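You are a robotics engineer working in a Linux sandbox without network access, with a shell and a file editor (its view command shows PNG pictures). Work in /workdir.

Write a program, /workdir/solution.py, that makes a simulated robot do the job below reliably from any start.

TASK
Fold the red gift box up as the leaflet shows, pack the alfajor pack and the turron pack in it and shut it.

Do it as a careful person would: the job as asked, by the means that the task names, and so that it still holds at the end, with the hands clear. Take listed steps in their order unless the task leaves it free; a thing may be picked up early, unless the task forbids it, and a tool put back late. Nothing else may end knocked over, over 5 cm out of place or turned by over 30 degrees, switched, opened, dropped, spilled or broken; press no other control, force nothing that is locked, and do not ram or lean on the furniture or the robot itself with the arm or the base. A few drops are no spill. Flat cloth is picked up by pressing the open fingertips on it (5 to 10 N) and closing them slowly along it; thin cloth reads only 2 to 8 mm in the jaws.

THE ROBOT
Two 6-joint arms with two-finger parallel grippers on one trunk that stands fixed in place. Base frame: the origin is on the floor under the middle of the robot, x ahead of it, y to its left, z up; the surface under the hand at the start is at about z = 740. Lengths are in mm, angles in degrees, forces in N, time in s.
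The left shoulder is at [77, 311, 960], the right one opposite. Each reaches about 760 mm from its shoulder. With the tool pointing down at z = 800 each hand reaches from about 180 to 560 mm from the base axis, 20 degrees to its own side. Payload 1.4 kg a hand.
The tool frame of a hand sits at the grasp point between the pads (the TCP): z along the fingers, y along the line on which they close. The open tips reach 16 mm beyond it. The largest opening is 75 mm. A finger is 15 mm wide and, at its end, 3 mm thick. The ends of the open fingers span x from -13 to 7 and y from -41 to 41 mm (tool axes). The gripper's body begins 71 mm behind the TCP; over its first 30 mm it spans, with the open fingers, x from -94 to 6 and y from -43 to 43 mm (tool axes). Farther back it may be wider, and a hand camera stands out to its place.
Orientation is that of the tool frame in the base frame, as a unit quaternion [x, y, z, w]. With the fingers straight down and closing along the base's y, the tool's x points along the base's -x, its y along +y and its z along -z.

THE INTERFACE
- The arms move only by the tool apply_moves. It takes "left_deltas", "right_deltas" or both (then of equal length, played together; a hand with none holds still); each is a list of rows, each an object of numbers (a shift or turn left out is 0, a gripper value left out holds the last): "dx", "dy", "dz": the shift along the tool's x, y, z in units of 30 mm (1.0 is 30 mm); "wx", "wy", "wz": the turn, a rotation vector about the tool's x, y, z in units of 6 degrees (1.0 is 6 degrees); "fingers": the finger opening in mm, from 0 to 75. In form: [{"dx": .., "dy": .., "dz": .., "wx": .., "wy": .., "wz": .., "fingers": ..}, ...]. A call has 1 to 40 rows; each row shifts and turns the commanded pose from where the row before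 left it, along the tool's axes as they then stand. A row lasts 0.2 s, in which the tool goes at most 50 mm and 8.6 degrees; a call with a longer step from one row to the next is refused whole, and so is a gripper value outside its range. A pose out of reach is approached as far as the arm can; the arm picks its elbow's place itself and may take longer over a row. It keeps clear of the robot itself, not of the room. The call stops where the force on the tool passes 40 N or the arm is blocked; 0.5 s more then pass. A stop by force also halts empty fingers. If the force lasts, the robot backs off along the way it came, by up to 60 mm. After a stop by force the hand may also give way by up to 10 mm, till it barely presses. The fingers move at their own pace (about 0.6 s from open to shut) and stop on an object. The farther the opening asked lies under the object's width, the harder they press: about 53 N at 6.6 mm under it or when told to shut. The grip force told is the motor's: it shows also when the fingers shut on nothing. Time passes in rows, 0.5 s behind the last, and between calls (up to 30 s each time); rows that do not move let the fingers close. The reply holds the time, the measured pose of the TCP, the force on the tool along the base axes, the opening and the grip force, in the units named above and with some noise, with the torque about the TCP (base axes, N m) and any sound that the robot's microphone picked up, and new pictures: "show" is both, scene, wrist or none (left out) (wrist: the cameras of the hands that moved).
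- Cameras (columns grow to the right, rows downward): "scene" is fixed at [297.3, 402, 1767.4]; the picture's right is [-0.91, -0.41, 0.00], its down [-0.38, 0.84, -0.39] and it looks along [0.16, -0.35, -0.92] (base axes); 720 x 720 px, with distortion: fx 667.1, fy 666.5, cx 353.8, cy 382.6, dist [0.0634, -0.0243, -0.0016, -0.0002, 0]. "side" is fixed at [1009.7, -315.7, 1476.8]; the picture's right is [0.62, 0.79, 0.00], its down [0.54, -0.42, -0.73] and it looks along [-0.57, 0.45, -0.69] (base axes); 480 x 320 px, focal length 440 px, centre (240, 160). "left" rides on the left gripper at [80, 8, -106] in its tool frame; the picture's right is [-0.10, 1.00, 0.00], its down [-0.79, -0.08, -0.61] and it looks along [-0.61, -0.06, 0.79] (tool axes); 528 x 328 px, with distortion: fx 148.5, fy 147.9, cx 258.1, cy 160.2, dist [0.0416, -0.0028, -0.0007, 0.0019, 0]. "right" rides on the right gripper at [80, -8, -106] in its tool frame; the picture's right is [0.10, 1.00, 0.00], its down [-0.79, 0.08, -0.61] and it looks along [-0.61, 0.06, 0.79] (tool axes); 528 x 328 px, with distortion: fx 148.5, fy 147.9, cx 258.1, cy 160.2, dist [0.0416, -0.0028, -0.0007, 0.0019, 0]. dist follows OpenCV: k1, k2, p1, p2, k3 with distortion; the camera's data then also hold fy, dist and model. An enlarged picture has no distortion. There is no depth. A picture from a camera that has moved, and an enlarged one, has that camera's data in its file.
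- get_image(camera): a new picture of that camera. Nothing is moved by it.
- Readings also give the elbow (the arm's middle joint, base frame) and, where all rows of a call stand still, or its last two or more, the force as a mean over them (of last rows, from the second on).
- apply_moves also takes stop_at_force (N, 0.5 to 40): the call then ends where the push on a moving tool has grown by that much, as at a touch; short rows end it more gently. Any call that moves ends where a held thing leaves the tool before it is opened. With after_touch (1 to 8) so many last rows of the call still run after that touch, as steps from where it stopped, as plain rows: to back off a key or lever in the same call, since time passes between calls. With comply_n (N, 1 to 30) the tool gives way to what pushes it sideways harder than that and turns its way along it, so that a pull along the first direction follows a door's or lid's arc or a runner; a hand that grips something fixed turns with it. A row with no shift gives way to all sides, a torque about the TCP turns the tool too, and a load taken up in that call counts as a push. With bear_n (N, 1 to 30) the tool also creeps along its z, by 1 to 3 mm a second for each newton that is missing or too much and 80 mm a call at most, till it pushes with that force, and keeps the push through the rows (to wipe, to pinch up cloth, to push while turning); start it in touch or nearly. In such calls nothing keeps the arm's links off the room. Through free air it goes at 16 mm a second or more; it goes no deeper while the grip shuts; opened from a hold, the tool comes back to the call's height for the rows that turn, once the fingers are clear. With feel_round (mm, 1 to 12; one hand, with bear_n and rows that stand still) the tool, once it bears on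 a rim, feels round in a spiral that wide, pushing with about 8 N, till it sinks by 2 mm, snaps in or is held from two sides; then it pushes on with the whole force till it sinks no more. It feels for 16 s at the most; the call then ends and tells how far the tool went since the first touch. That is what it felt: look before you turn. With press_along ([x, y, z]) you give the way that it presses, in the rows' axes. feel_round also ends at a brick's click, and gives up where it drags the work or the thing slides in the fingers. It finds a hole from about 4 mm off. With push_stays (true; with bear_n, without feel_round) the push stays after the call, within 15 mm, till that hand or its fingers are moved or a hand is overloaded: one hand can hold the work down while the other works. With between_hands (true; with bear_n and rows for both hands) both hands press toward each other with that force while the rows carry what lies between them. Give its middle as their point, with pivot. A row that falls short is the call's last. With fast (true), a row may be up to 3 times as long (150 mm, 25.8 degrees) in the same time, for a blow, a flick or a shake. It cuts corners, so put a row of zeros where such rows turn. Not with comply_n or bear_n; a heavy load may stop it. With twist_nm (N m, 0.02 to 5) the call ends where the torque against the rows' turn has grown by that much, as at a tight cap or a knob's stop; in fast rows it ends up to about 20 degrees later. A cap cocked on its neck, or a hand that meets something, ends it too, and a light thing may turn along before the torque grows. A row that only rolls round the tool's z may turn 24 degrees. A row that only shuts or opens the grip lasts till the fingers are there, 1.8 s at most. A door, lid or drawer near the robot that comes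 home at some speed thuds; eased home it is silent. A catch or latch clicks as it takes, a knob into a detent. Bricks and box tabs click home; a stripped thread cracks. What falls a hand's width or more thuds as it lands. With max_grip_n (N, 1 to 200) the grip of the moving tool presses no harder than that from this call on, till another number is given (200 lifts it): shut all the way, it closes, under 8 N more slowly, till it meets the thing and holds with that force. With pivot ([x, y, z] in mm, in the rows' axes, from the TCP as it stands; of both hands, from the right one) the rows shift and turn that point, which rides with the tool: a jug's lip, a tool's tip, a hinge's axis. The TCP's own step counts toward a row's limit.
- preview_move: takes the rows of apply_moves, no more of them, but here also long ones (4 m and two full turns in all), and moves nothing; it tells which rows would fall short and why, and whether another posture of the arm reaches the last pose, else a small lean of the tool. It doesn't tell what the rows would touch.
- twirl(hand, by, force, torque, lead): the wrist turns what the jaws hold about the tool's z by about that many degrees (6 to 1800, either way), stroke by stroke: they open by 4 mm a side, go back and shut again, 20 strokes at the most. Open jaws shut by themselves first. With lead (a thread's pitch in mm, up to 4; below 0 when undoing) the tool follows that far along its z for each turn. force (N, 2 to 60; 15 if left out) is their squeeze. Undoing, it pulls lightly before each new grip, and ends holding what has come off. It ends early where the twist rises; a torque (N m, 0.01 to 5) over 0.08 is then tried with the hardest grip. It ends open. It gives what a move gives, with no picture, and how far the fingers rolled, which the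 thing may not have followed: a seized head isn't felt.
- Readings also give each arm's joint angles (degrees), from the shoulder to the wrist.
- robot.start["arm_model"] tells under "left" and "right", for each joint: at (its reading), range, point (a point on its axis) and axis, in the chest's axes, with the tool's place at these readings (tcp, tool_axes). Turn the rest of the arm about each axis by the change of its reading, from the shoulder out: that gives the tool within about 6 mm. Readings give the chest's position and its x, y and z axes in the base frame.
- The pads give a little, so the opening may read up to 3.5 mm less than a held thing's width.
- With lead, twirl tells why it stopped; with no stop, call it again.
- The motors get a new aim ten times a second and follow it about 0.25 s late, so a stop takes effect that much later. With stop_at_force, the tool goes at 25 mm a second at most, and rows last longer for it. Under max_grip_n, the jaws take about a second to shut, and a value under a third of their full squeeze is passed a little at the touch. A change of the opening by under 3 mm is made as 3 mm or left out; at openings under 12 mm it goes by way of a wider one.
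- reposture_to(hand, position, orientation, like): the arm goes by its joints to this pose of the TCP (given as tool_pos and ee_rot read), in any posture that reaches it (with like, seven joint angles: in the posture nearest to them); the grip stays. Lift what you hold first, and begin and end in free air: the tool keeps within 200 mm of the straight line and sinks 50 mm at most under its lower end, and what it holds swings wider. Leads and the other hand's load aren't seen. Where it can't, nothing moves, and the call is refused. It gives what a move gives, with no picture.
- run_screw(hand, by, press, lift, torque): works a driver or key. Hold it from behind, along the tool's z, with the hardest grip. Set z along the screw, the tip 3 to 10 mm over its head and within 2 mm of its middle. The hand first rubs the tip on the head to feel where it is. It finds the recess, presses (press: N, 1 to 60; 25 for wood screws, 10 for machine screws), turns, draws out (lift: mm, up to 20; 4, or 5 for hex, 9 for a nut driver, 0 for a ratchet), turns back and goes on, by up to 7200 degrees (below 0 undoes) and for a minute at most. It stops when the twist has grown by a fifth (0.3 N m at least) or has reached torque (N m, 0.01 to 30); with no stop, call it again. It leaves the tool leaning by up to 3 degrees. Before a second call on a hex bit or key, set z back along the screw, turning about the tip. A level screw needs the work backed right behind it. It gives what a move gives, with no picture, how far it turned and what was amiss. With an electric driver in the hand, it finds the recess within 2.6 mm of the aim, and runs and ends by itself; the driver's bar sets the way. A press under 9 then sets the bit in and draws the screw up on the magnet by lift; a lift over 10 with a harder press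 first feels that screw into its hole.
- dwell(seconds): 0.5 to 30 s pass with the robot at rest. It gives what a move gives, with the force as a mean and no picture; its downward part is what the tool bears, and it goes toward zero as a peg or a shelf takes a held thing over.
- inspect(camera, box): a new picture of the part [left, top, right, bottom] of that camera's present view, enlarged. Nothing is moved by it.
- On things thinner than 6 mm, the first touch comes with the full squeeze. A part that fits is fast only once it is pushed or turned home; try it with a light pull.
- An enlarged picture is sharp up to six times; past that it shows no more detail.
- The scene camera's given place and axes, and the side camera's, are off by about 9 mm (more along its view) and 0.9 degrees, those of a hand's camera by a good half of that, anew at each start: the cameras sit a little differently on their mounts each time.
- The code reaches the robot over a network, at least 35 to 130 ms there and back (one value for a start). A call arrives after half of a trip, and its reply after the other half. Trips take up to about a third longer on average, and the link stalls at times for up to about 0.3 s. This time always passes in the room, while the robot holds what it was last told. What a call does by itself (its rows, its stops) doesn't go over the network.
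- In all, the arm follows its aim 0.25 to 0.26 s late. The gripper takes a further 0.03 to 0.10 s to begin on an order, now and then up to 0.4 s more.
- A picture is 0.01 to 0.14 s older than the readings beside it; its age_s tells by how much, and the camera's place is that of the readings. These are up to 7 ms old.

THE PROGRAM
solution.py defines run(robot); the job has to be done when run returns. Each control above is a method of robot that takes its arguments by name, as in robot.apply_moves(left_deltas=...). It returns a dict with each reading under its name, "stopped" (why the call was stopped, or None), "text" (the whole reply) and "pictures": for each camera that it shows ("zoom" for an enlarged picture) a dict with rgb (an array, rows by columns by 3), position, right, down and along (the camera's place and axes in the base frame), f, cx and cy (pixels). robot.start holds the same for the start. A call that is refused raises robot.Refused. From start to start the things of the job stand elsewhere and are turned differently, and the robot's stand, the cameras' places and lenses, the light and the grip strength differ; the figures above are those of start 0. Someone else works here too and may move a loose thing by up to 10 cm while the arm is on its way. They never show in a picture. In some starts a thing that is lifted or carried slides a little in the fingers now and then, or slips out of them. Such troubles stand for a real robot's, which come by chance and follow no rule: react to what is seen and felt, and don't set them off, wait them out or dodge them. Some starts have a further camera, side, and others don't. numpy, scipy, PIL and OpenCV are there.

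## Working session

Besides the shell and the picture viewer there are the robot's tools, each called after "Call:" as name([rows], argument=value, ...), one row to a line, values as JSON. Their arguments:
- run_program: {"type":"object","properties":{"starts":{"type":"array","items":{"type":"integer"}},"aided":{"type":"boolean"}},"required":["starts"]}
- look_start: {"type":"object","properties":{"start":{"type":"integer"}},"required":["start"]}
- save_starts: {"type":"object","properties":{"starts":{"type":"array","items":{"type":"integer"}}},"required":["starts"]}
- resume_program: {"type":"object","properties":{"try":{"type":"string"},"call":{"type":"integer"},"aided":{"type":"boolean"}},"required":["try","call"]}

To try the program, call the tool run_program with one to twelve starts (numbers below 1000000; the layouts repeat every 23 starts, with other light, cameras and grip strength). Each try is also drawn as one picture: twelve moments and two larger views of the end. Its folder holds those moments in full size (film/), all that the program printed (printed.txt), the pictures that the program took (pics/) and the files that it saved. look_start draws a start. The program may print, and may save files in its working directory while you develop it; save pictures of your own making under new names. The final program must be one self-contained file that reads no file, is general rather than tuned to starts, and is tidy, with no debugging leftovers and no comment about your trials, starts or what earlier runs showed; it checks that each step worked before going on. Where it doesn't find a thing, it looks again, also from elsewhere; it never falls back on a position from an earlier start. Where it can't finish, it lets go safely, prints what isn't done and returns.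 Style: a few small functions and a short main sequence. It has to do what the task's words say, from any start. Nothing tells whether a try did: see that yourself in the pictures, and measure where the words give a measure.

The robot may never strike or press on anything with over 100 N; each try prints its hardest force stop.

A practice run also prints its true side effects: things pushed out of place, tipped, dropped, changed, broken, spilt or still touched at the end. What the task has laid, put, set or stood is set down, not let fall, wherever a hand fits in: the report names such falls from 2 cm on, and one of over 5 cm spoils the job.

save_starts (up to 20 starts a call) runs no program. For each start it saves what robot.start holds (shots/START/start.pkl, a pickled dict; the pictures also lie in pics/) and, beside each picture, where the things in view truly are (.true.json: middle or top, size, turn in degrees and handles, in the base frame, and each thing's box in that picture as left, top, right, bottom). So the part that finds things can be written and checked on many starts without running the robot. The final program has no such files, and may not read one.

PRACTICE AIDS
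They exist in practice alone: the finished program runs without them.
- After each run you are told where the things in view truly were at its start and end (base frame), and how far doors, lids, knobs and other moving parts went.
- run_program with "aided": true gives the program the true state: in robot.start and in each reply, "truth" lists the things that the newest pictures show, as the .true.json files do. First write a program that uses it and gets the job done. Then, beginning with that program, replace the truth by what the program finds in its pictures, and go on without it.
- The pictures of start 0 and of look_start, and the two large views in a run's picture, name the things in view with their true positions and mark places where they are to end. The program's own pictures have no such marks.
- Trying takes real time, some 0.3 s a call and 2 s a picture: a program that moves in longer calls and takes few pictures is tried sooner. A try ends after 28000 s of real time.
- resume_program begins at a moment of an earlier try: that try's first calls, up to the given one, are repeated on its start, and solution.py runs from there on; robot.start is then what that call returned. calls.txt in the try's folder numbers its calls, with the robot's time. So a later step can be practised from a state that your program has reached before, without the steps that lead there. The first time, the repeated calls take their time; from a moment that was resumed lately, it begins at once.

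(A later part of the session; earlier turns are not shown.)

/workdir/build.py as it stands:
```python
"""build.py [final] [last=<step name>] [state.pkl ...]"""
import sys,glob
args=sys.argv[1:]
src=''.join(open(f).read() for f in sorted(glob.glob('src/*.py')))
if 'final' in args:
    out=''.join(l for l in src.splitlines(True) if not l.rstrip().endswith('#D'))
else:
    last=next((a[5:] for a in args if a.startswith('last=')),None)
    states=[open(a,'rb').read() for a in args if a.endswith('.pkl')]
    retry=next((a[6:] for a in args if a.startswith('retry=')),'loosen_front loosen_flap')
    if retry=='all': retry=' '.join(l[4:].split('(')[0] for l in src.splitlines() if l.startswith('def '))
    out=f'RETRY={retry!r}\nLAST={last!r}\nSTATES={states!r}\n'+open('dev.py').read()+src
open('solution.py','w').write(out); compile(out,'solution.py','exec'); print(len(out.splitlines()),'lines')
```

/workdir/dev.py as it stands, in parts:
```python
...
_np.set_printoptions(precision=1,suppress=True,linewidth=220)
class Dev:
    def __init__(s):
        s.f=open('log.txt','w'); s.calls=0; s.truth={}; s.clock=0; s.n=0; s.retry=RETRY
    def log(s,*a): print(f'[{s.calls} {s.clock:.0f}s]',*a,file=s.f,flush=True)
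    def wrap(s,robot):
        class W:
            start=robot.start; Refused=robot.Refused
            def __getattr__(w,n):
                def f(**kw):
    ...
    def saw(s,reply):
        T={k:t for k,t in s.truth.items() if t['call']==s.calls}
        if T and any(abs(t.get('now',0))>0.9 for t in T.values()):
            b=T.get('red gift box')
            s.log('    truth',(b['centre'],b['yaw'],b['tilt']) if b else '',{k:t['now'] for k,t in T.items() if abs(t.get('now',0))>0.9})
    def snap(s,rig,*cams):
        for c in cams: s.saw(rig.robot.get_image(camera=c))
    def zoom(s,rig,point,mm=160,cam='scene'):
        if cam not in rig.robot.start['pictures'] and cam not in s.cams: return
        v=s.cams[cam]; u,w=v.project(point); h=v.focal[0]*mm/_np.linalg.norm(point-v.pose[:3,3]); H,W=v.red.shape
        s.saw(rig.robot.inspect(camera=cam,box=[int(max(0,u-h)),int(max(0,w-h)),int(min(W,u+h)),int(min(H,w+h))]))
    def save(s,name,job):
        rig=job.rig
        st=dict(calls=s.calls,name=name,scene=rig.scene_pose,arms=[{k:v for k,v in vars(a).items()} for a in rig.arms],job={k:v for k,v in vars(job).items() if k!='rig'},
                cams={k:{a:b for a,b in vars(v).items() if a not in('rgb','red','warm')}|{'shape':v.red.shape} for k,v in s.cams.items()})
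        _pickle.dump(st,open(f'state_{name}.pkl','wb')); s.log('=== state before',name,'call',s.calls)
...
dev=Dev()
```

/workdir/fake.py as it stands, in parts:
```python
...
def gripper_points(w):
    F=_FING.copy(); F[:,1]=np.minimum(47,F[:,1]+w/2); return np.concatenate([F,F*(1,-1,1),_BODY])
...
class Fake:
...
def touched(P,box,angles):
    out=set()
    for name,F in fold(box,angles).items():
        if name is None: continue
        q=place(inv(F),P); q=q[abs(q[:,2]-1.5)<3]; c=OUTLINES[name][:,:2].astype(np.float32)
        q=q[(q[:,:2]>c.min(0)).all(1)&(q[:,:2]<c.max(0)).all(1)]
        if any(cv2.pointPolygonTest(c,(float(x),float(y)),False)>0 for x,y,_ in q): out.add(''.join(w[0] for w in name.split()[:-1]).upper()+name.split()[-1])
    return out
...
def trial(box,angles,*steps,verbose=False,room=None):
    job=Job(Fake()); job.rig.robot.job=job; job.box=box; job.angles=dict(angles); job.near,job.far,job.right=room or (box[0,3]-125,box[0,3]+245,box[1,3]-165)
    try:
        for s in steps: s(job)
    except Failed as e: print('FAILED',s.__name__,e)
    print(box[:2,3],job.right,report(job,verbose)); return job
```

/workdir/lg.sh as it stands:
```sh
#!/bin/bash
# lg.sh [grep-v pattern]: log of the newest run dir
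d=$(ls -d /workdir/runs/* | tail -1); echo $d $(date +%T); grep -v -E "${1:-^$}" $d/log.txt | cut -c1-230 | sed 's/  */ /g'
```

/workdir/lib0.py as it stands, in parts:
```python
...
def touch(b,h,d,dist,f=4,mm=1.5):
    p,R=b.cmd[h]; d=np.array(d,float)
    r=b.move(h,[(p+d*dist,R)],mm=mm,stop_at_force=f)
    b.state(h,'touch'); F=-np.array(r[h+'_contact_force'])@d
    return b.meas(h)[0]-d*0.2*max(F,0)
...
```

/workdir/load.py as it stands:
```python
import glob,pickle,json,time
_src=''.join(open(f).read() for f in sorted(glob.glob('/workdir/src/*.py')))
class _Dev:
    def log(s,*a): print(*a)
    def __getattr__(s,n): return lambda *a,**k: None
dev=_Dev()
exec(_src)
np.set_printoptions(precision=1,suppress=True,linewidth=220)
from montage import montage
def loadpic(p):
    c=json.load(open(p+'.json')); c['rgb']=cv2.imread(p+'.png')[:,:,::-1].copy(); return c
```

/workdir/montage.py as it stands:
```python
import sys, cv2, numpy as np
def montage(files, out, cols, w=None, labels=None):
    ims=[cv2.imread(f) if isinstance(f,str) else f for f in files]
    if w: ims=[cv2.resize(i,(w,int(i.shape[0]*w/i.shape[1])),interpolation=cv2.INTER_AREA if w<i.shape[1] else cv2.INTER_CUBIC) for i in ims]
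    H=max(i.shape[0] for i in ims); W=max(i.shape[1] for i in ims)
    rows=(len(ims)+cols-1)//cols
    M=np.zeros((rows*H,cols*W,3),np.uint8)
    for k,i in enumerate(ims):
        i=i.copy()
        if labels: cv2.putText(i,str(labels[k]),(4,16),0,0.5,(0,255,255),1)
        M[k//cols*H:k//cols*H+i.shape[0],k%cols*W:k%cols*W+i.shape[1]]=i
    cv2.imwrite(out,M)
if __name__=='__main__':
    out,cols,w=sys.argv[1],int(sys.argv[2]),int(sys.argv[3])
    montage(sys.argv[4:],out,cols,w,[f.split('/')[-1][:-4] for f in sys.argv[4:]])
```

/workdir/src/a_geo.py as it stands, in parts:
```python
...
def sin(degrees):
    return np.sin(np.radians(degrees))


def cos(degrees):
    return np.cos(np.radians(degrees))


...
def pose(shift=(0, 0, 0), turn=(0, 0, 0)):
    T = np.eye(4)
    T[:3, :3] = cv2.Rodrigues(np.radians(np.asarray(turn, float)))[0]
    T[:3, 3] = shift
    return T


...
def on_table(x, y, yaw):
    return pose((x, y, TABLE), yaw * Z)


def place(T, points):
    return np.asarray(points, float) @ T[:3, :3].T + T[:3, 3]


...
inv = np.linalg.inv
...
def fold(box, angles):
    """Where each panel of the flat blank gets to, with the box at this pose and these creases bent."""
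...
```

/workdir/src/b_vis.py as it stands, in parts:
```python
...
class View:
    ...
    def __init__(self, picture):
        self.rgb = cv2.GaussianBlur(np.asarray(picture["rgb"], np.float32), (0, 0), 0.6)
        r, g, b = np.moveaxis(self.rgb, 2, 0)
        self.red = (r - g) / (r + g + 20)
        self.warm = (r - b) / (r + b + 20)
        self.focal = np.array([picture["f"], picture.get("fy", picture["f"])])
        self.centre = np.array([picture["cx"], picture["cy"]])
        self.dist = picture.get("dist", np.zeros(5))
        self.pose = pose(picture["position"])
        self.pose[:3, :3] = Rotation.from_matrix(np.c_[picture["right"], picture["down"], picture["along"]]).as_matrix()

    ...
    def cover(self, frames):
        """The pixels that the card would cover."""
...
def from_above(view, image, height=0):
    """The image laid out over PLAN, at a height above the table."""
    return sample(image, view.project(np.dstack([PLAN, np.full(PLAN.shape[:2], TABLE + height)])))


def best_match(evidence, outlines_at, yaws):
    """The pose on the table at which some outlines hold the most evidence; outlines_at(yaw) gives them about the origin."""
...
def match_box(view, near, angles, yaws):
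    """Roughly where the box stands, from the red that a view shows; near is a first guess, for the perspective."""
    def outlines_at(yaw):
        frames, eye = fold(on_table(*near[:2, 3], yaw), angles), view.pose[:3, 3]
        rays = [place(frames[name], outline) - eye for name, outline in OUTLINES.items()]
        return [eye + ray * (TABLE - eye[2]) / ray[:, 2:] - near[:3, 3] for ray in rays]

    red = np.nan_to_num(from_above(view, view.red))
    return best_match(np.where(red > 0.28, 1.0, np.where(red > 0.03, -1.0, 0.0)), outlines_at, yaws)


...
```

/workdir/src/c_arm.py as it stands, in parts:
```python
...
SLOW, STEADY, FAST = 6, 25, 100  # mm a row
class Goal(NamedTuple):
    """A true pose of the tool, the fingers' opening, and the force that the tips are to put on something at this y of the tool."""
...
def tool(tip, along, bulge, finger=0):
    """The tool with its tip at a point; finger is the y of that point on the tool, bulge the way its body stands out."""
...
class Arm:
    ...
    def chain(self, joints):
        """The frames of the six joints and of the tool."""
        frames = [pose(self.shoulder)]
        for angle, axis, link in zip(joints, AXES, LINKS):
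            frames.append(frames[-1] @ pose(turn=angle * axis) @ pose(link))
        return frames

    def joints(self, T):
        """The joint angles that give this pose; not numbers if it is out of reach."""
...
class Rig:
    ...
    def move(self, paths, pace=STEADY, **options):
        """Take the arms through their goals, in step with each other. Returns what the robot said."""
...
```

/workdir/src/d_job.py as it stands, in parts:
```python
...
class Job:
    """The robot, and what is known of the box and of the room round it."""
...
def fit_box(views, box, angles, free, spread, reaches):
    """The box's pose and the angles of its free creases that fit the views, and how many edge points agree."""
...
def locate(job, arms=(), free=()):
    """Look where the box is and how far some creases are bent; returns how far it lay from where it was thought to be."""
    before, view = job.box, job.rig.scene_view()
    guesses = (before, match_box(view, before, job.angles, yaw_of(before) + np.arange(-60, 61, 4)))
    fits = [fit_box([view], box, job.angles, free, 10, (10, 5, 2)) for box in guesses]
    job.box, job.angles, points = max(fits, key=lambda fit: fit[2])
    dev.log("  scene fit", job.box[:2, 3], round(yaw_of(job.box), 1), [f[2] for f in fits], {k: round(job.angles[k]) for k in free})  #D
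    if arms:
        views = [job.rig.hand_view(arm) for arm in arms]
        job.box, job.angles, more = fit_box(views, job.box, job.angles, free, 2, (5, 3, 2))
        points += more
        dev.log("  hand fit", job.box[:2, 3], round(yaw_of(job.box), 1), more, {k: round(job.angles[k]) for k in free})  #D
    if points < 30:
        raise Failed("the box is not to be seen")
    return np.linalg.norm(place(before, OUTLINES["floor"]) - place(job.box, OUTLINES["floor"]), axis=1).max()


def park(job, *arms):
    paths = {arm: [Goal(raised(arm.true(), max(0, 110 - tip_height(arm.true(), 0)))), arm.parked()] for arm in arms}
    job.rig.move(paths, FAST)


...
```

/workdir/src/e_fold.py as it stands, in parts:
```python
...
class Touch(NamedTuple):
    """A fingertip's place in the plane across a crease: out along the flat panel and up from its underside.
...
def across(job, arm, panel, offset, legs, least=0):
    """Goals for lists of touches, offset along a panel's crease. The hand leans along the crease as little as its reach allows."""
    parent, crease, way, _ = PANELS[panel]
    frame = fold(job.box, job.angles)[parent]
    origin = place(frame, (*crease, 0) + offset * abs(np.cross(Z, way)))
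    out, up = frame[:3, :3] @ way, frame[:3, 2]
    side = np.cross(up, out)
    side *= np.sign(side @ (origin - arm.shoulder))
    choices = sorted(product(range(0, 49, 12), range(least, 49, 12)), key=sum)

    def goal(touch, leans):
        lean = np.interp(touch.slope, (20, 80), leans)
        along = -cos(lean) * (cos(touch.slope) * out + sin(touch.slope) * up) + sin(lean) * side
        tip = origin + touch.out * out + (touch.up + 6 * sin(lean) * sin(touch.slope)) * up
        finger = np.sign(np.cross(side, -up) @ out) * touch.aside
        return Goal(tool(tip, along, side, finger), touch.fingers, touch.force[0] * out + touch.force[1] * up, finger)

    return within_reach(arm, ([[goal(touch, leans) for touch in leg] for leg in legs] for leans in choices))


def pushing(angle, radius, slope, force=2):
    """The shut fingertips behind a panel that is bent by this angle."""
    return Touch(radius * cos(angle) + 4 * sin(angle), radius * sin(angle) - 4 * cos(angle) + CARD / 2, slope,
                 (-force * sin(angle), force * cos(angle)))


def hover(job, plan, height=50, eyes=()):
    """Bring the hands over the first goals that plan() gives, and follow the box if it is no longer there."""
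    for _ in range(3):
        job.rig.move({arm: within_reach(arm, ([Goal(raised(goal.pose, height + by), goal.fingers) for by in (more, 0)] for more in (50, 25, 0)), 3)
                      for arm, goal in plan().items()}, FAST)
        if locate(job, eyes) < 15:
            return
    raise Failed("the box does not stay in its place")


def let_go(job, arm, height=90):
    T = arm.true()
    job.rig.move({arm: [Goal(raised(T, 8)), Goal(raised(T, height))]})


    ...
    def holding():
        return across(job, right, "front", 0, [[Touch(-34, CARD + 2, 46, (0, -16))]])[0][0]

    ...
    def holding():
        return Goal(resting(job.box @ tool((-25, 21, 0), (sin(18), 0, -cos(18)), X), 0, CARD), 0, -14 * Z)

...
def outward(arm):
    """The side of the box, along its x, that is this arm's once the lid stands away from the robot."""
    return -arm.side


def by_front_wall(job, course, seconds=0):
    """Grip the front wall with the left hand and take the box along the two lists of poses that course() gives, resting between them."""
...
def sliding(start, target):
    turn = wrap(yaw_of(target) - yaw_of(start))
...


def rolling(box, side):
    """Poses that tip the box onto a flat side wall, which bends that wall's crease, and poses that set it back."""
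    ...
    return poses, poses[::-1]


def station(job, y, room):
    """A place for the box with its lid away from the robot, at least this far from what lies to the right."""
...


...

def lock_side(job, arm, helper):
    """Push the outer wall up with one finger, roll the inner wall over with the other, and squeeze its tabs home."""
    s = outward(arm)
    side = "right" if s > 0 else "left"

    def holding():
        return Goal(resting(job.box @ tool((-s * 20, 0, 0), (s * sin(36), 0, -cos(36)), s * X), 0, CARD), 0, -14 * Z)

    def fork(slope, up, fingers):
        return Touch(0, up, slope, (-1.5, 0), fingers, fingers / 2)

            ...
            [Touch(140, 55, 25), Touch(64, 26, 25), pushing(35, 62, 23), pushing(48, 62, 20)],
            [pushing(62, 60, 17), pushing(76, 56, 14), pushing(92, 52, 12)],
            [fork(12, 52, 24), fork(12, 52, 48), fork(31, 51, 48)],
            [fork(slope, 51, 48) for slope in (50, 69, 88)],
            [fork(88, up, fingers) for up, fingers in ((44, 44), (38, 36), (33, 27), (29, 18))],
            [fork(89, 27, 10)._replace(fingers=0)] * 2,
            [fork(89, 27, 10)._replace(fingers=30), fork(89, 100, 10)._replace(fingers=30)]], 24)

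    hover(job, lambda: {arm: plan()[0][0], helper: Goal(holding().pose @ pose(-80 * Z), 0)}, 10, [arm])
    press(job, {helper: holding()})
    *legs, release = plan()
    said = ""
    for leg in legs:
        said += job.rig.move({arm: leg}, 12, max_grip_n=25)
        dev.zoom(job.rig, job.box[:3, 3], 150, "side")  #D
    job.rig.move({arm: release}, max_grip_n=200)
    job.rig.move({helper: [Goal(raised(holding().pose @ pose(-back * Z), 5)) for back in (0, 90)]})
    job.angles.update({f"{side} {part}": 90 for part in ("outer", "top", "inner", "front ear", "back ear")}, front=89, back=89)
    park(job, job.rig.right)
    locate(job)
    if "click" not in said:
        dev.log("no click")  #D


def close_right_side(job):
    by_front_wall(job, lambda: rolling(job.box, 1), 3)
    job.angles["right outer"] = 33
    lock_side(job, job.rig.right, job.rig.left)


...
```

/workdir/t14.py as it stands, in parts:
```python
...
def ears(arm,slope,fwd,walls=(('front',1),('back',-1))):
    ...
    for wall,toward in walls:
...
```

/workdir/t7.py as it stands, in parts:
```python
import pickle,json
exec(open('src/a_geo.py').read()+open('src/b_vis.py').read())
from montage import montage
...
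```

View /workdir/v/m.png

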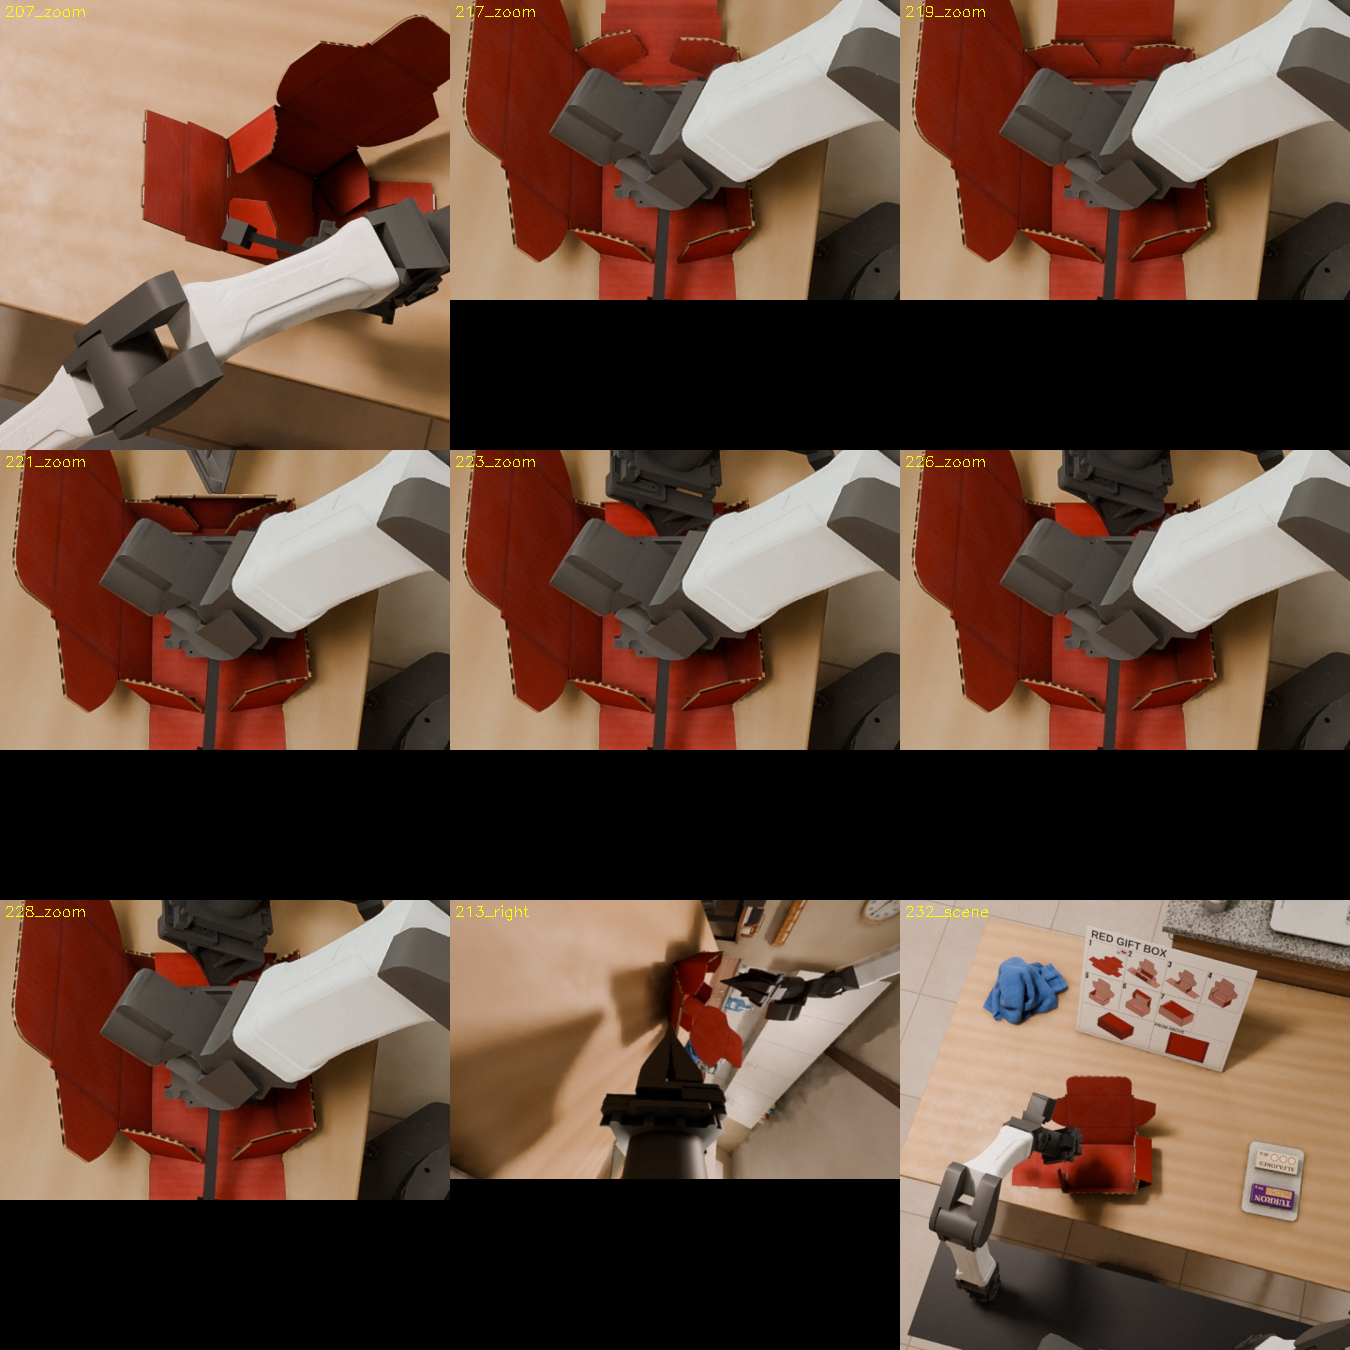

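```bash
cd /workdir
python3 - <<'EOF'
s=open('src/e_fold.py').read()
a=s.index('    def fork(slope, up, fingers):'); b=s.index('    hover(job, lambda: {arm: plan()[0][0], helper: Goal(holding().pose @ pose(-80')
s=s[:a]+'''    def fork(roll, reach):
        """One fingertip behind the outer wall, the other on the inner wall, which is rolled over by this angle."""
        inward = 6.8 * sin(roll / 2) + reach * sin(roll) - 1.5 * cos(roll) + 3
        up = 66.6 + 6.8 * cos(roll / 2) + reach * cos(roll) + 1.5 * sin(roll)
        low = min(52, up - 0.5)
        span = np.hypot(inward, up - low)
        return Touch(3, low, np.degrees(np.arctan2(inward, up - low)), (0, 0), span, span / 2)

    def plan():
        home = fork(180, 38)
        return across(job, arm, f"{side} outer", -10, [
            [Touch(140, 55, 25), Touch(64, 26, 25), pushing(35, 62, 23), pushing(48, 62, 20), pushing(62, 60, 17), pushing(74, 56, 14), pushing(86, 52, 10, 1)],
            [Touch(3, 52, 5, (0, 0), 36, 18), fork(0, 52), fork(15, 51), fork(30, 50)],
            [fork(45, 48), fork(60, 45), fork(75, 42)],
            [fork(90, 38), fork(105, 36)],
            [fork(120, 36), fork(135, 36), fork(150, 37)],
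            [fork(165, 38), home._replace(fingers=0), home._replace(fingers=0)],
            [home._replace(fingers=30), home._replace(fingers=30, up=100)]], 24)

'''+s[b:]
s=s.replace('''        dev.zoom(job.rig, job.box[:3, 3], 150, "side")  #D
    job.rig.move({arm: release}''','''        dev.zoom(job.rig, job.box[:3, 3], 150, "side")  #D
        dev.snap(job.rig, helper.name)  #D
    job.rig.move({arm: release}''')
open('src/e_fold.py','w').write(s)
s=open('dev.py').read()
s=s.replace("{k:t['now'] for k,t in T.items() if abs(t.get('now',0))>0.9})","' '.join(f\"{short(k)}={t['now']:.0f}\" for k,t in sorted(T.items()) if abs(t.get('now',0))>1.9))")
s=s.replace("class Dev:","def short(k): return k.replace(' wall','').replace('wall ','').replace('left ','L').replace('right ','R').replace('front ear','Fe').replace('back ear','Be').replace('lid wing','wing').replace('tuck ','')\nclass Dev:")
open('dev.py','w').write(s)
EOF
cat > t11.py <<'EOF'
exec(open('fake.py').read())
A={'back':70,'front':76,**{f'{s} {w} ear':76 for s in('left','right') for w in('front','back')}}
trial(on_table(413,125,-80),A,close_right_side,close_left_side,verbose=1,room=(300,700,-240))
EOF
python3 t11.py; python3 build.py last=close_right_side runs/028_start6/state_close_right_side.pkl; sed -n 166,171p runs/028_start6/calls.txt
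```

```text
    2 close_right_side/by_front_wall:l [ 12 259 250 768  99  49] l.front
    3 close_right_side/by_front_wall/crease:l [ 12 259 257 470  99  49] l.front
    4 close_right_side/by_front_wall/crease:l [ 12 229 207 470  99  49] l.front
    8 close_right_side/lock_side:r [ 22 390 300 388  99  15] r.Rinner r.Rtop
    9 close_right_side/lock_side:r [  8 390 300 348  59  21] r.Rinner r.Router r.Rtop
    12 close_right_side/lock_side:r [ 50 385 263 181  27  43] r.RFear
    13 close_right_side/lock_side:r [ 53 386 264 186  33  43] r.RFear
    14 close_right_side/lock_side:r [ 49 388 266 198  39  43] r.RFear
    18 close_left_side/by_front_wall:l [ 12 259 300 619  99 116] l.front
    19 close_left_side/by_front_wall/crease:l [ 12 259 271 562  99  54] l.front
    20 close_left_side/by_front_wall/crease:l [ 12 259 258 541  99  54] l.front
    21 close_left_side/lock_side/hover:lr [ 13 275 231 546  99  55] l.Lwing
    23 lock_side/press/press:r [ 27 369 231 493  99  37] r.RBear r.RFear r.Rinner r.Router r.Rtop r.floor r.front
    24 close_left_side/lock_side:l [  8 369 231 376  97  16] l.Linner
    25 close_left_side/lock_side:l [  1 396 258 346  62  21] l.Linner l.Louter l.Ltop l.Lwing
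    26 close_left_side/lock_side:l [ 25 368 241 277  37  37] l.Lwing l.lid
    27 close_left_side/lock_side:l [ 44 352 232 221  39  37] l.Lwing l.lid
    28 close_left_side/lock_side:l [ 48 352 232 183  27  37] l.LFear
    29 close_left_side/lock_side:l [ 49 350 230 188  30  37] l.LFear
    31 close_left_side/lock_side:r [ 49 350 235 203  48  39] r.RBear r.Rinner r.Rtop r.floor r.front
[413. 125.] -240 room,wristx,gripx,wristgap,gripgap,bodyz [  1 229 207 181  27  15] at [25  4  4 12 28  8] t=75
1082 lines
166 257.1 s get_image
167 257.6 s get_image
168 259.1 s apply_moves
169 261.3 s apply_moves
170 263.2 s apply_moves
171 263.3 s get_image
```

Call:
resume_program(try="028_start6", call=169, aided=true)

```text
start 6: the program ran to its end; ended at 305 s after 35 calls; force stops 0; side effects: none; picture: runs/029_start6/film.png
truly, at the start (base frame, mm): red gift box middle [442.0, 113.0, 741.0], turned -122.0 degrees; alfajor pack middle [537.0, -306.0, 758.0], turned 93.0 degrees; red gift box inside top [445.0, 111.0, 743.0], turned -122.0 degrees; turron pack middle [447.0, -311.0, 758.0], turned 93.0 degrees; red gift box left front ear middle [427.0, 260.0, 741.0], turned to -0.0 degrees (shut 90.0, open 0.0); sweets board middle [492.0, -308.0, 744.0], turned 93.0 degrees; red gift box front wall middle [365.0, 161.0, 741.0], turned to 0.0 degrees (shut 90.0, open 0.0); red gift box left inner wall middle [546.0, 281.0, 741.0], turned to 0.0 degrees (shut 90.0, open 0.0); red gift box left wall top middle [528.0, 251.0, 741.0], turned to 0.0 degrees (shut 90.0, open 0.0); red gift box left outer wall middle [509.0, 220.0, 741.0], turned to -0.0 degrees (shut 90.0, open 0.0)
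truly, at the end (base frame, mm): red gift box middle [418.0, 131.0, 741.0], turned -77.0 degrees; alfajor pack middle [537.0, -306.0, 758.0], turned 93.0 degrees; red gift box inside top [422.0, 132.0, 743.0], turned -77.0 degrees; turron pack middle [447.0, -311.0, 758.0], turned 93.0 degrees; red gift box left back ear middle [445.0, 237.0, 780.0], turned to 72.2 degrees (shut 90.0, open 0.0); red gift box left front ear middle [354.0, 215.0, 779.0], turned to 75.1 degrees (shut 90.0, open 0.0); red gift box left outer wall middle [390.0, 254.0, 742.0], turned to 0.5 degrees (shut 90.0, open 0.0); red gift box left lid wing middle [503.0, 259.0, 853.0], turned to 0.3 degrees (shut 90.0, open 0.0); red gift box front wall middle [352.0, 116.0, 772.0], turned to 73.8 degrees (shut 90.0, open 0.0); red gift box left wall top middle [382.0, 289.0, 742.0], turned to -0.4 degrees (shut 90.0, open 0.0); red gift box back wall middle [489.0, 147.0, 771.0], turned to 64.8 degrees (shut 90.0, open 0.0); red gift box lid middle [527.0, 155.0, 852.0], turned to -0.6 degrees (shut 90.0, open 0.0); red gift box left inner wall middle [374.0, 323.0, 742.0], turned to 0.4 degrees (shut 90.0, open 0.0); red gift box right front ear middle [397.0, 27.0, 779.0], turned to 75.1 degrees (shut 90.0, open 0.0); red gift box tuck flap middle [564.0, 164.0, 929.0], turned to -1.1 degrees (shut 90.0, open 0.0); red gift box right back ear middle [488.0, 46.0, 780.0], turned to 71.0 degrees (shut 90.0, open 0.0)
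truly, parts that move: red gift box left front ear turns from 90 (shut) to 0 (open) degrees: -0 at the start, -1.1 to 132.8 on the way, 75.1 at the end; red gift box front wall turns from 90 (shut) to 0 (open) degrees: 0 at the start, 0 to 134.8 on the way, 73.8 at the end; red gift box left inner wall turns from 90 (shut) to 0 (open) degrees: 0 at the start, -0.1 to 0.5 on the way, 0.4 at the end; red gift box left wall top turns from 90 (shut) to 0 (open) degrees: 0 at the start, -0.4 to 0 on the way, -0.4 at the end; red gift box left outer wall turns from 90 (shut) to 0 (open) degrees: -0 at the start, -0.2 to 0.5 on the way, 0.5 at the end; red gift box back wall turns from 90 (shut) to 0 (open) degrees: 76.8 at the start, 63.7 to 76.8 on the way, 64.8 at the end; red gift box lid turns from 90 (shut) to 0 (open) degrees: -0.5 at the start, -0.6 to -0.5 on the way, -0.6 at the end; red gift box tuck flap turns from 90 (shut) to 0 (open) degrees: -1.2 at the start, -1.2 to -1.1 on the way, -1.1 at the end
```

```bash
cd /workdir && ./lg.sh | tail -n +14; ls runs/029_start6/pics | grep png | tr '\n' ' '
```

```text
[180 280s] truth ([419.0, 133.0, 741.0], -77.0, 0) back=65 front=79 LBe=72 LFe=75 RFe=75 Router=29
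[180 280s] scene fit [415.7 116.3] -79.3 [115, 115] {}
[181 280s] truth ([419.0, 133.0, 741.0], -77.0, 0) back=65 front=79 LBe=72 LFe=75 RFe=75 Router=29
[181 280s] hand fit [418.2 117.9] -78.3 108 {}
[182 282s] L tip [412.5 138.3 750.8] off [-1.6 0.8 -1.7] F [-1. 0. 0.2] w 0.0
[183 283s] L tip [413. 139.3 745.4] off [-1.1 1.9 -1.1] F [-0.1 0.7 15.9] w 0.0
[183 283s] drop left 1.5
[184 288s] R tip [429.7 17. 795.1] off [ 1. -0.1 1.8] F [ 0.8 -2.3 2.4] w 0.0
[185 288s] truth ([419.0, 132.0, 741.0], -77.0, 0) back=65 front=74 LBe=72 LFe=75 RBe=85 RFe=86 Router=81
[186 288s] truth ([419.0, 132.0, 741.0], -77.0, 0) back=65 front=74 LBe=72 LFe=75 RBe=85 RFe=86 Router=81
[187 290s] R tip [424. 35.1 824.4] off [-0.9 -0.5 -0.7] F [ 1.1 -0.3 -0.3] w 71.1
[188 290s] truth ([419.0, 133.0, 741.0], -77.0, 0) back=65 front=74 LBe=72 LFe=75 RBe=94 RFe=96 Rinner=10 Router=92 Rtop=11
[189 290s] truth ([419.0, 133.0, 741.0], -77.0, 0) back=65 front=74 LBe=72 LFe=75 RBe=94 RFe=96 Rinner=10 Router=92 Rtop=11
[190 293s] R tip [422. 49.8 813.9] off [-1. 5. 4.1] F [-1.2 -1.2 2.5] w 57.5
[191 293s] truth ([419.0, 133.0, 741.0], -77.0, 0) back=65 front=74 LBe=72 LFe=75 RBe=102 RFe=101 Rinner=14 Router=93 Rtop=47
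[192 293s] truth ([419.0, 133.0, 741.0], -77.0, 0) back=65 front=74 LBe=72 LFe=75 RBe=102 RFe=101 Rinner=14 Router=93 Rtop=47
[193 295s] R tip [422.8 49.2 805.1] off [-0.6 6.2 5.3] F [-1.7 -1. 3.8] w 43.9
[194 295s] truth ([419.0, 133.0, 741.0], -77.0, 0) back=65 front=74 LBe=72 LFe=75 RBe=102 RFe=101 Rinner=38 Router=92 Rtop=52
[195 295s] truth ([419.0, 133.0, 741.0], -77.0, 0) back=65 front=74 LBe=72 LFe=75 RBe=102 RFe=101 Rinner=38 Router=92 Rtop=52
[196 297s] R tip [426.1 44.8 797.6] off [ 1.2 8.7 18.4] F [-4.7 -1.8 20.4] w 30.9
[197 297s] truth ([419.0, 133.0, 741.0], -77.0, 0) back=65 front=74 LBe=72 LFe=75 RBe=97 RFe=100 Rinner=104 Router=93 Rtop=18
[198 297s] truth ([419.0, 133.0, 741.0], -77.0, 0) back=65 front=74 LBe=72 LFe=75 RBe=97 RFe=99 Rinner=104 Router=93 Rtop=18
[199 298s] R tip [427.3 41.4 796.2] off [ 0.6 14.2 25.4] F [-7.5 -2.9 28.5] w 28.9
[200 298s] truth ([419.0, 133.0, 741.0], -77.0, 0) back=65 front=74 LBe=72 LFe=75 RBe=90 RFe=90 Rinner=108 Router=90 Rtop=18
[201 298s] truth ([419.0, 133.0, 741.0], -77.0, 0) back=65 front=74 LBe=72 LFe=75 RBe=89 RFe=89 Rinner=108 Router=90 Rtop=18
[202 300s] R tip [424. 29.6 841.3] off [-2.7 2.4 -1.4] F [-2. -1.2 -0.9] w 30.9
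[203 302s] L tip [400.6 189.5 820.7] off [-2.8 0.2 -3.6] F [-0.4 -0.3 -1. ] w 0.0
[204 305s] R tip [ 231.4 -480.7 966.7] off [ 1.4 -0.7 1.7] F [ 0.8 -1.2 -0.1] w 30.9
[205 305s] truth ([418.0, 131.0, 741.0], -77.0, 0) back=65 front=74 LBe=72 LFe=75 RBe=71 RFe=75
[205 305s] scene fit [409.8 118.4] -80.2 [85, 40] {}
[205 305s] no click
[205 305s] === state before end call 205
207_scene.png 208_left.png 211_zoom.png 216_scene.png 217_right.png 221_zoom.png 222_left.png 224_zoom.png 225_left.png 227_zoom.png 228_left.png 231_zoom.png 232_left.png 234_zoom.png 235_left.png 237_zoom.png 238_left.png 242_scene.png 
```

```bash
cd /workdir && P=runs/029_start6/pics; python3 - <<'EOF'
from montage import montage
import cv2
P='runs/029_start6/pics/'
ims=[cv2.imread(P+f'{n}_left.png')[60:260,130:400] for n in (225,228,232,235,238)]+[cv2.imread(P+'237_zoom.png')]
montage(ims,'v/m.png',3,500)
EOF
```

```text
(no output)
```

View /workdir/v/m.png

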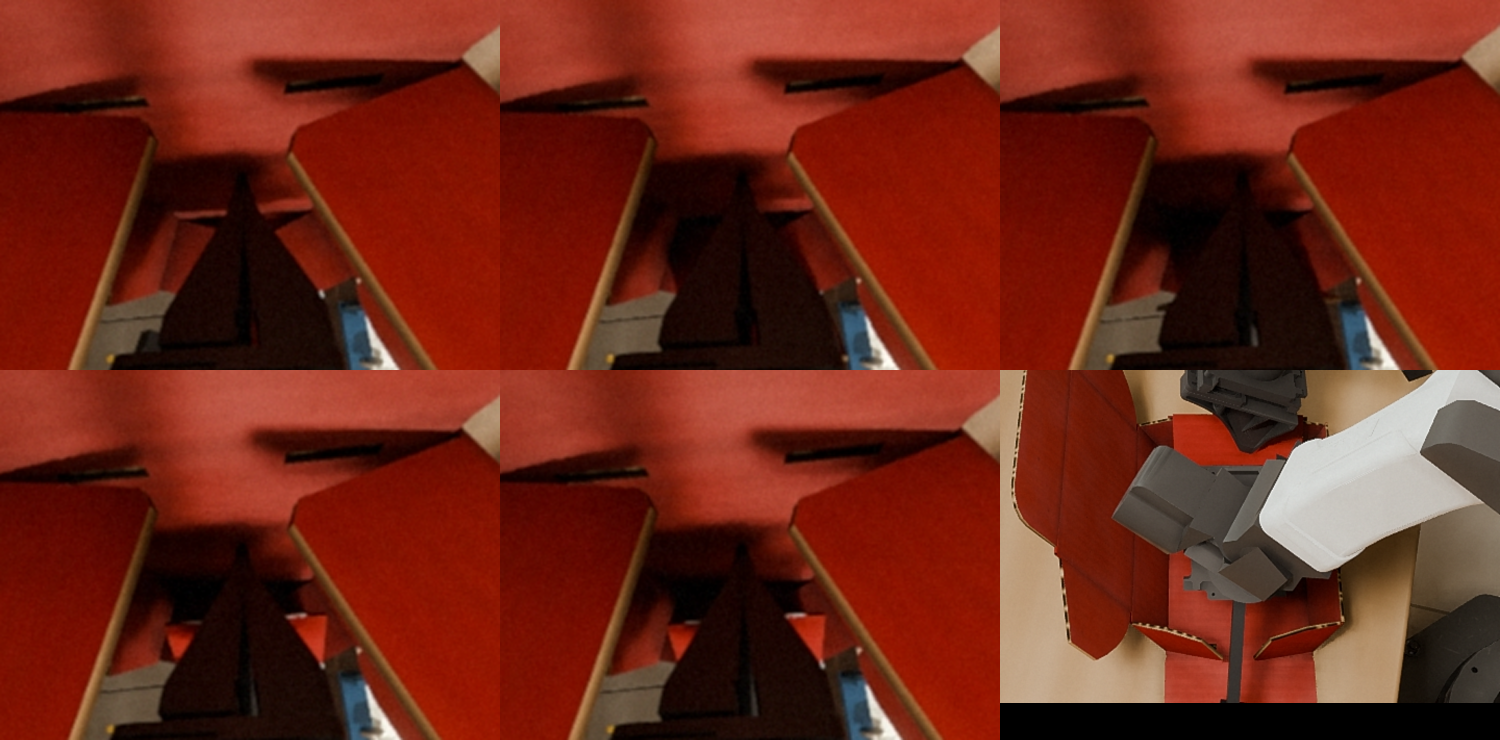

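```bash
cd /workdir
python3 - <<'EOF'
def sub(f,a,b):
    s=open(f).read(); assert s.count(a)==1,(f,a,s.count(a)); open(f,'w').write(s.replace(a,b))
f='src/e_fold.py'
s=open(f).read()
a=s.index('def lock_side'); b=s.index('def close_right_side')
s=s[:a]+'''def laid_across(job, arm, y, height, fingers, force=0):
    """The long edges of the fingers lying level across the arm's end of the box."""
    s = outward(arm)
    return Goal(job.box @ tool((s * 68, y, height + 4.5), (-s * cos(41), 0, -sin(41)), -Z), fingers, -force * Z)


def lock_side(job, arm, helper, holding):
    """Push the outer wall up with one finger, roll the inner wall over with the other, and squeeze its tabs home.

    The helper takes hold of the box's other end along the goals that holding() gives.
    """
    side = "right" if outward(arm) > 0 else "left"

    def fork(roll, reach):
        """One fingertip behind the outer wall, the other on the inner wall, which is rolled over by this angle."""
        inward = 6.8 * sin(roll / 2) + reach * sin(roll) - 1.5 * cos(roll) + 3
        up = 66.6 + 6.8 * cos(roll / 2) + reach * cos(roll) + 1.5 * sin(roll)
        low = min(52, up - 0.5)
        span = np.hypot(inward, up - low)
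        return Touch(3, low, np.degrees(np.arctan2(inward, up - low)), (0, 0), span, span / 2)

    def plan():
        home = fork(180, 38)
        return across(job, arm, f"{side} outer", -8, [
            [Touch(140, 55, 25), Touch(64, 26, 25), pushing(35, 62, 23), pushing(48, 62, 20), pushing(62, 60, 17), pushing(74, 56, 14), pushing(86, 52, 10, 1)],
            [Touch(3, 52, 10, (0, 0), 36, 18), fork(12, 51), fork(30, 50)],
            [fork(45, 48), fork(60, 45), fork(75, 42)],
            [fork(90, 38), fork(105, 36)],
            [fork(120, 36), fork(135, 36), fork(150, 37)],
            [fork(165, 38), home._replace(fingers=0), home._replace(fingers=0)],
            [home._replace(fingers=30), home._replace(fingers=30, up=100)]], 36)

    hover(job, lambda: {arm: plan()[0][0], helper: holding()[0]}, 10, [arm, helper])
    job.rig.move({helper: holding()}, SLOW)
    dev.snap(job.rig, helper.name)  #D
    *legs, release = plan()
    said = ""
    for leg in legs:
        said += job.rig.move({arm: leg}, 12, max_grip_n=25)
        dev.snap(job.rig, helper.name)  #D
    job.rig.move({arm: release}, max_grip_n=200)
    dev.snap(job.rig, helper.name)  #D
    let_go(job, helper)
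    job.angles.update({f"{side} {part}": 90 for part in ("outer", "top", "inner", "front ear", "back ear")}, front=87, back=87)
    park(job, job.rig.right)
    locate(job)
    if "click" not in said:
        dev.log("no click")  #D


def close_right_side(job):
    left, right = job.rig.arms

    def drawing_walls_upright():
        return [laid_across(job, left, *at) for at in ((5, 85, 75), (5, 66, 75, 4), (4, 63, 56, 5), (2, 60, 38, 6), (0, 57, 22, 8), (0, 54, 12, 11))]

    by_front_wall(job, lambda: rolling(job.box, 1), 3)
    job.angles["right outer"] = 29
    lock_side(job, right, left, drawing_walls_upright)


def close_left_side(job):
    left, right = job.rig.arms

    def course():
        target = station(job, 60, 160)
        over, back = rolling(target, -1)
        return sliding(job.box, target)[1::2] + over, back

    by_front_wall(job, course, 3)
    job.angles["left outer"] = 29
    lock_side(job, left, right, lambda: [laid_across(job, right, 0, *at) for at in ((85, 30), (68, 30), (68, 30, 12))])
'''
open(f,'w').write(s)
sub(f,'''    side = np.cross(up, out)
    side *= np.sign(side @ (origin - arm.shoulder))
    choices = sorted(product(range(0, 49, 12), range(least, 49, 12)), key=sum)

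    def goal(touch, leans):
        lean = np.interp(touch.slope, (20, 80), leans)''','''    side = np.cross(up, out)
    side *= np.sign(side @ (origin - arm.shoulder))
    choices = sorted(product(range(least, 49, 12), repeat=2), key=sum)

    def goal(touch, leans):
        lean = np.interp(touch.slope, (20, 80), leans)''')
sub(f,"        if locate(job, eyes) < 15:","        if locate(job, eyes, [wall for wall in (\"back\", \"front\") if job.angles.get(wall, 0) > 45]) < 15:")
sub('src/b_vis.py','''        self.warm = (r - b) / (r + b + 20)
''','''        self.warm = (r - b) / (r + b + 20)
        self.card = np.where(self.red > 0.28, 1.0, np.where(self.red > 0.03, -1.0, 0.0))  # 0 where the grey robot may hide it
''')
sub('src/b_vis.py','''    red = np.nan_to_num(from_above(view, view.red))
    return best_match(np.where(red > 0.28, 1.0, np.where(red > 0.03, -1.0, 0.0)), outlines_at, yaws)
''','''    return best_match(np.nan_to_num(from_above(view, view.card)), outlines_at, yaws)


def match_angles(views, box, angles, free):
    """Roughly how far the free creases are bent, from the red that the views show."""
    def merit(name, angle):
        frames = fold(box, {**angles, name: angle})
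        return sum((view.cover(frames) * view.card).sum() for view in views) - 2 * abs(angle - angles.get(name, 0))

    for name in free:
        angles = {**angles, name: max(range(0, 121, 4), key=lambda angle: merit(name, angle))}
    return angles
''')
sub('src/d_job.py','''    fits = [fit_box([view], box, job.angles, free, 10, (10, 5, 2)) for box in guesses]''','''    fits = [fit_box([view], box, match_angles([view], box, job.angles, free), free, 10, (10, 5, 2)) for box in guesses]''')
sub('dev.py',"if a not in('rgb','red','warm')","if a not in('rgb','red','warm','card')")
EOF
cat > t11.py <<'EOF'
exec(open('fake.py').read())
A={'back':92,'front':92,**{f'{s} {w} ear':80 for s in('left','right') for w in('front','back')}}
trial(on_table(413,125,-80),A,close_right_side,close_left_side,verbose=1,room=(300,700,-240))
EOF
python3 t11.py
```

```text
FAILED close_left_side the left hand cannot reach [366. 213. 780.]
    2 close_right_side/by_front_wall:l [ 12 259 290 770  99  55] l.front
    3 close_right_side/by_front_wall/crease:l [  0 259 295 484  99  55] l.front
    4 close_right_side/by_front_wall/crease:l [  0 259 250 484  99  55] l.front
    5 close_right_side/lock_side/hover:lr [ 16 271 188 633  99  48] l.Lwing
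    6 close_right_side/lock_side:l [ 28 369 287 631  99  26] l.LBear l.LFear l.Lwing
    7 close_right_side/lock_side:r [  1 369 266 515  99   9] r.Rinner r.Rtop
    8 close_right_side/lock_side:r [  2 369 261 483  99  21] r.Rinner r.Router r.Rtop
    11 close_right_side/lock_side:r [ 28 349 248 325  99  26] r.RFear
    12 close_right_side/lock_side:r [ 28 350 250 331  99  26] r.RFear
    14 close_right_side/lock_side/let_go:l [ 28 353 251 342  99  29] l.LBear l.LFear
    17 close_left_side/by_front_wall:l [ 12 259 294 617  99 114] l.front
    18 close_left_side/by_front_wall/crease:l [ 12 259 267 561  99  54] l.front
    19 close_left_side/by_front_wall/crease:l [ 12 259 251 540  99  54] l.front
    20 close_left_side/lock_side/hover:lr [ 14 265 184 552  99  48] l.Lwing
    21 close_left_side/lock_side:r [ 16 265 184 620  99  34] r.RFear r.Rinner r.Router r.Rtop
[413. 125.] -240 room,wristx,gripx,wristgap,gripgap,bodyz [  0 259 184 325  99   9] at [ 3 15 20 11  1  7] t=57
```

```bash
cd /workdir && cat > ed.py <<'EOF'
def sub(f,a,b):
    f=f if '/' in f or f.endswith('.py') else [x for x in __import__('glob').glob('/workdir/src/*.py') if x.split('/')[-1][0]==f][0]
    s=open(f).read(); assert s.count(a)==1,(f,a,s.count(a)); open(f,'w').write(s.replace(a,b))
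EOF
python3 - <<'EOF'
from ed import sub
sub('e','choices = sorted(product(range(least, 49, 12), repeat=2), key=sum)','choices = sorted(product(range(0, 49, 12), range(least, 49, 12)), key=sum)')
sub('e','lean = np.interp(touch.slope, (20, 80), leans)','lean = np.interp(touch.slope, (20, 50), leans)')
sub('e','''    return Goal(job.box @ tool((s * 68, y, height + 4.5), (-s * cos(41), 0, -sin(41)), -Z), fingers, -force * Z)''',
'''    return Goal(job.box @ tool((s * 68, y + 6, height + 4.5), (-s * cos(41), 0.13, -sin(41)), -Z), fingers, -force * Z)''')
EOF
python3 t11.py
```

```text
    2 close_right_side/by_front_wall:l [ 12 259 290 770  99  55] l.front
    3 close_right_side/by_front_wall/crease:l [  0 259 295 484  99  55] l.front
    4 close_right_side/by_front_wall/crease:l [  0 259 250 484  99  55] l.front
    5 close_right_side/lock_side/hover:lr [ 13 269 182 634  99  53] l.Lwing
    6 close_right_side/lock_side:l [ 13 345 300 633  99  25] l.LBear l.LFear l.Lwing
    7 close_right_side/lock_side:r [ 13 345 300 521  99  14] r.Rinner
    8 close_right_side/lock_side:r [ 13 345 300 488  99  23] r.Rinner r.Router r.Rtop
    11 close_right_side/lock_side:r [ 13 345 248 317  99  25] r.RFear
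    12 close_right_side/lock_side:r [ 13 345 250 322  99  25] r.RFear
    14 close_right_side/lock_side/let_go:l [ 13 345 251 334  99  27] l.LBear l.LFear
    17 close_left_side/by_front_wall:l [ 12 259 294 617  99 114] l.front
    18 close_left_side/by_front_wall/crease:l [ 12 259 267 561  99  54] l.front
    19 close_left_side/by_front_wall/crease:l [ 12 259 251 540  99  54] l.front
    20 close_left_side/lock_side/hover:lr [  1 278 206 551  99  53] l.Lwing
    21 close_left_side/lock_side:r [  1 325 206 637  99  32] r.RFear r.Rinner r.Router r.Rtop
    22 close_left_side/lock_side:l [  1 325 206 523  99  14] l.Linner
    23 close_left_side/lock_side:l [  1 355 234 489  99  23] l.Linner l.Louter l.Ltop
    24 close_left_side/lock_side:l [  1 303 214 409  99  32]
    25 close_left_side/lock_side:l [  1 303 214 356  99  32]
    26 close_left_side/lock_side:l [  1 313 217 320  99  32] l.LFear
    27 close_left_side/lock_side:l [  1 315 216 325  99  32] l.LFear
    28 close_left_side/lock_side:l [  1 315 216 336  99  32]
    29 close_left_side/lock_side/let_go:r [  1 315 216 337  99  34] r.RFear r.Rinner r.Router r.Rtop
    30 close_left_side/lock_side/park:r [  1 259 216 337  99 122]
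[413. 125.] -240 room,wristx,gripx,wristgap,gripgap,bodyz [  0 259 182 317  99  14] at [ 3  1  5 11  1  7] t=75
```

```bash
cd /workdir && cat > t.py <<'EOF'
exec(open('fake.py').read())
A={'back':92,'front':92,**{f'{s} {w} ear':80 for s in('left','right') for w in('front','back')}}
job=Job(Fake()); job.box=on_table(413,125,-80); job.angles=A
a=job.rig.left
for at in ((5, 85, 75), (5, 66, 75, 4),(0, 54, 12, 11)):
    g=laid_across(job,a,*at); G=place(g.pose,gripper_points(at[2])); q=a.joints(g.pose); fr=a.chain(q)
    print(q, touched(G,job.box,A), place(inv(job.box),G)[:,1].max(), place(inv(job.box),np.array([f[:3,3] for f in fr[2:]])).tolist())
EOF
python3 t.py
```

```text
[   9.9   27.5  131.6    9.6   48.4 -104.9] {'Lwing'} 54.06377814626558 [[-233.47227308078666, -175.21489063200897, 454.10195224348263], [-233.30393492089328, -31.948955357016246, 246.49693435603967], [-233.2869231972917, -17.470951712717635, 173.92705685113447], [-233.2869231972917, -17.470951712717635, 173.92705685113447], [-80.61573450538813, 8.826918421763821, 99.14992017292843]]
[   9.9   31.5  131.9    5.3   48.4 -104.9] {'Lwing'} 54.06377814626558 [[-233.45370675464855, -159.41382639034686, 445.1610890091524], [-233.30393492089328, -31.948955357016132, 227.49693435603967], [-233.28692319729177, -17.470951712717522, 154.92705685113458], [-233.28692319729177, -17.470951712717522, 154.92705685113458], [-80.61573450538813, 8.826918421763935, 80.14992017292855]]
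[   9.9   33.5  133.2    2.    48.4 -104.9] set() 43.18295189713973 [[-233.44121180193812, -151.58976301361218, 440.18046678828455], [-233.30422538382473, -36.9505548120527, 215.4966151708602], [-233.28692319729183, -22.470951712717465, 142.92705685113458], [-233.28692319729183, -22.470951712717465, 142.92705685113458], [-80.61573450538822, 3.8269184217640486, 68.14992017292855]]
```

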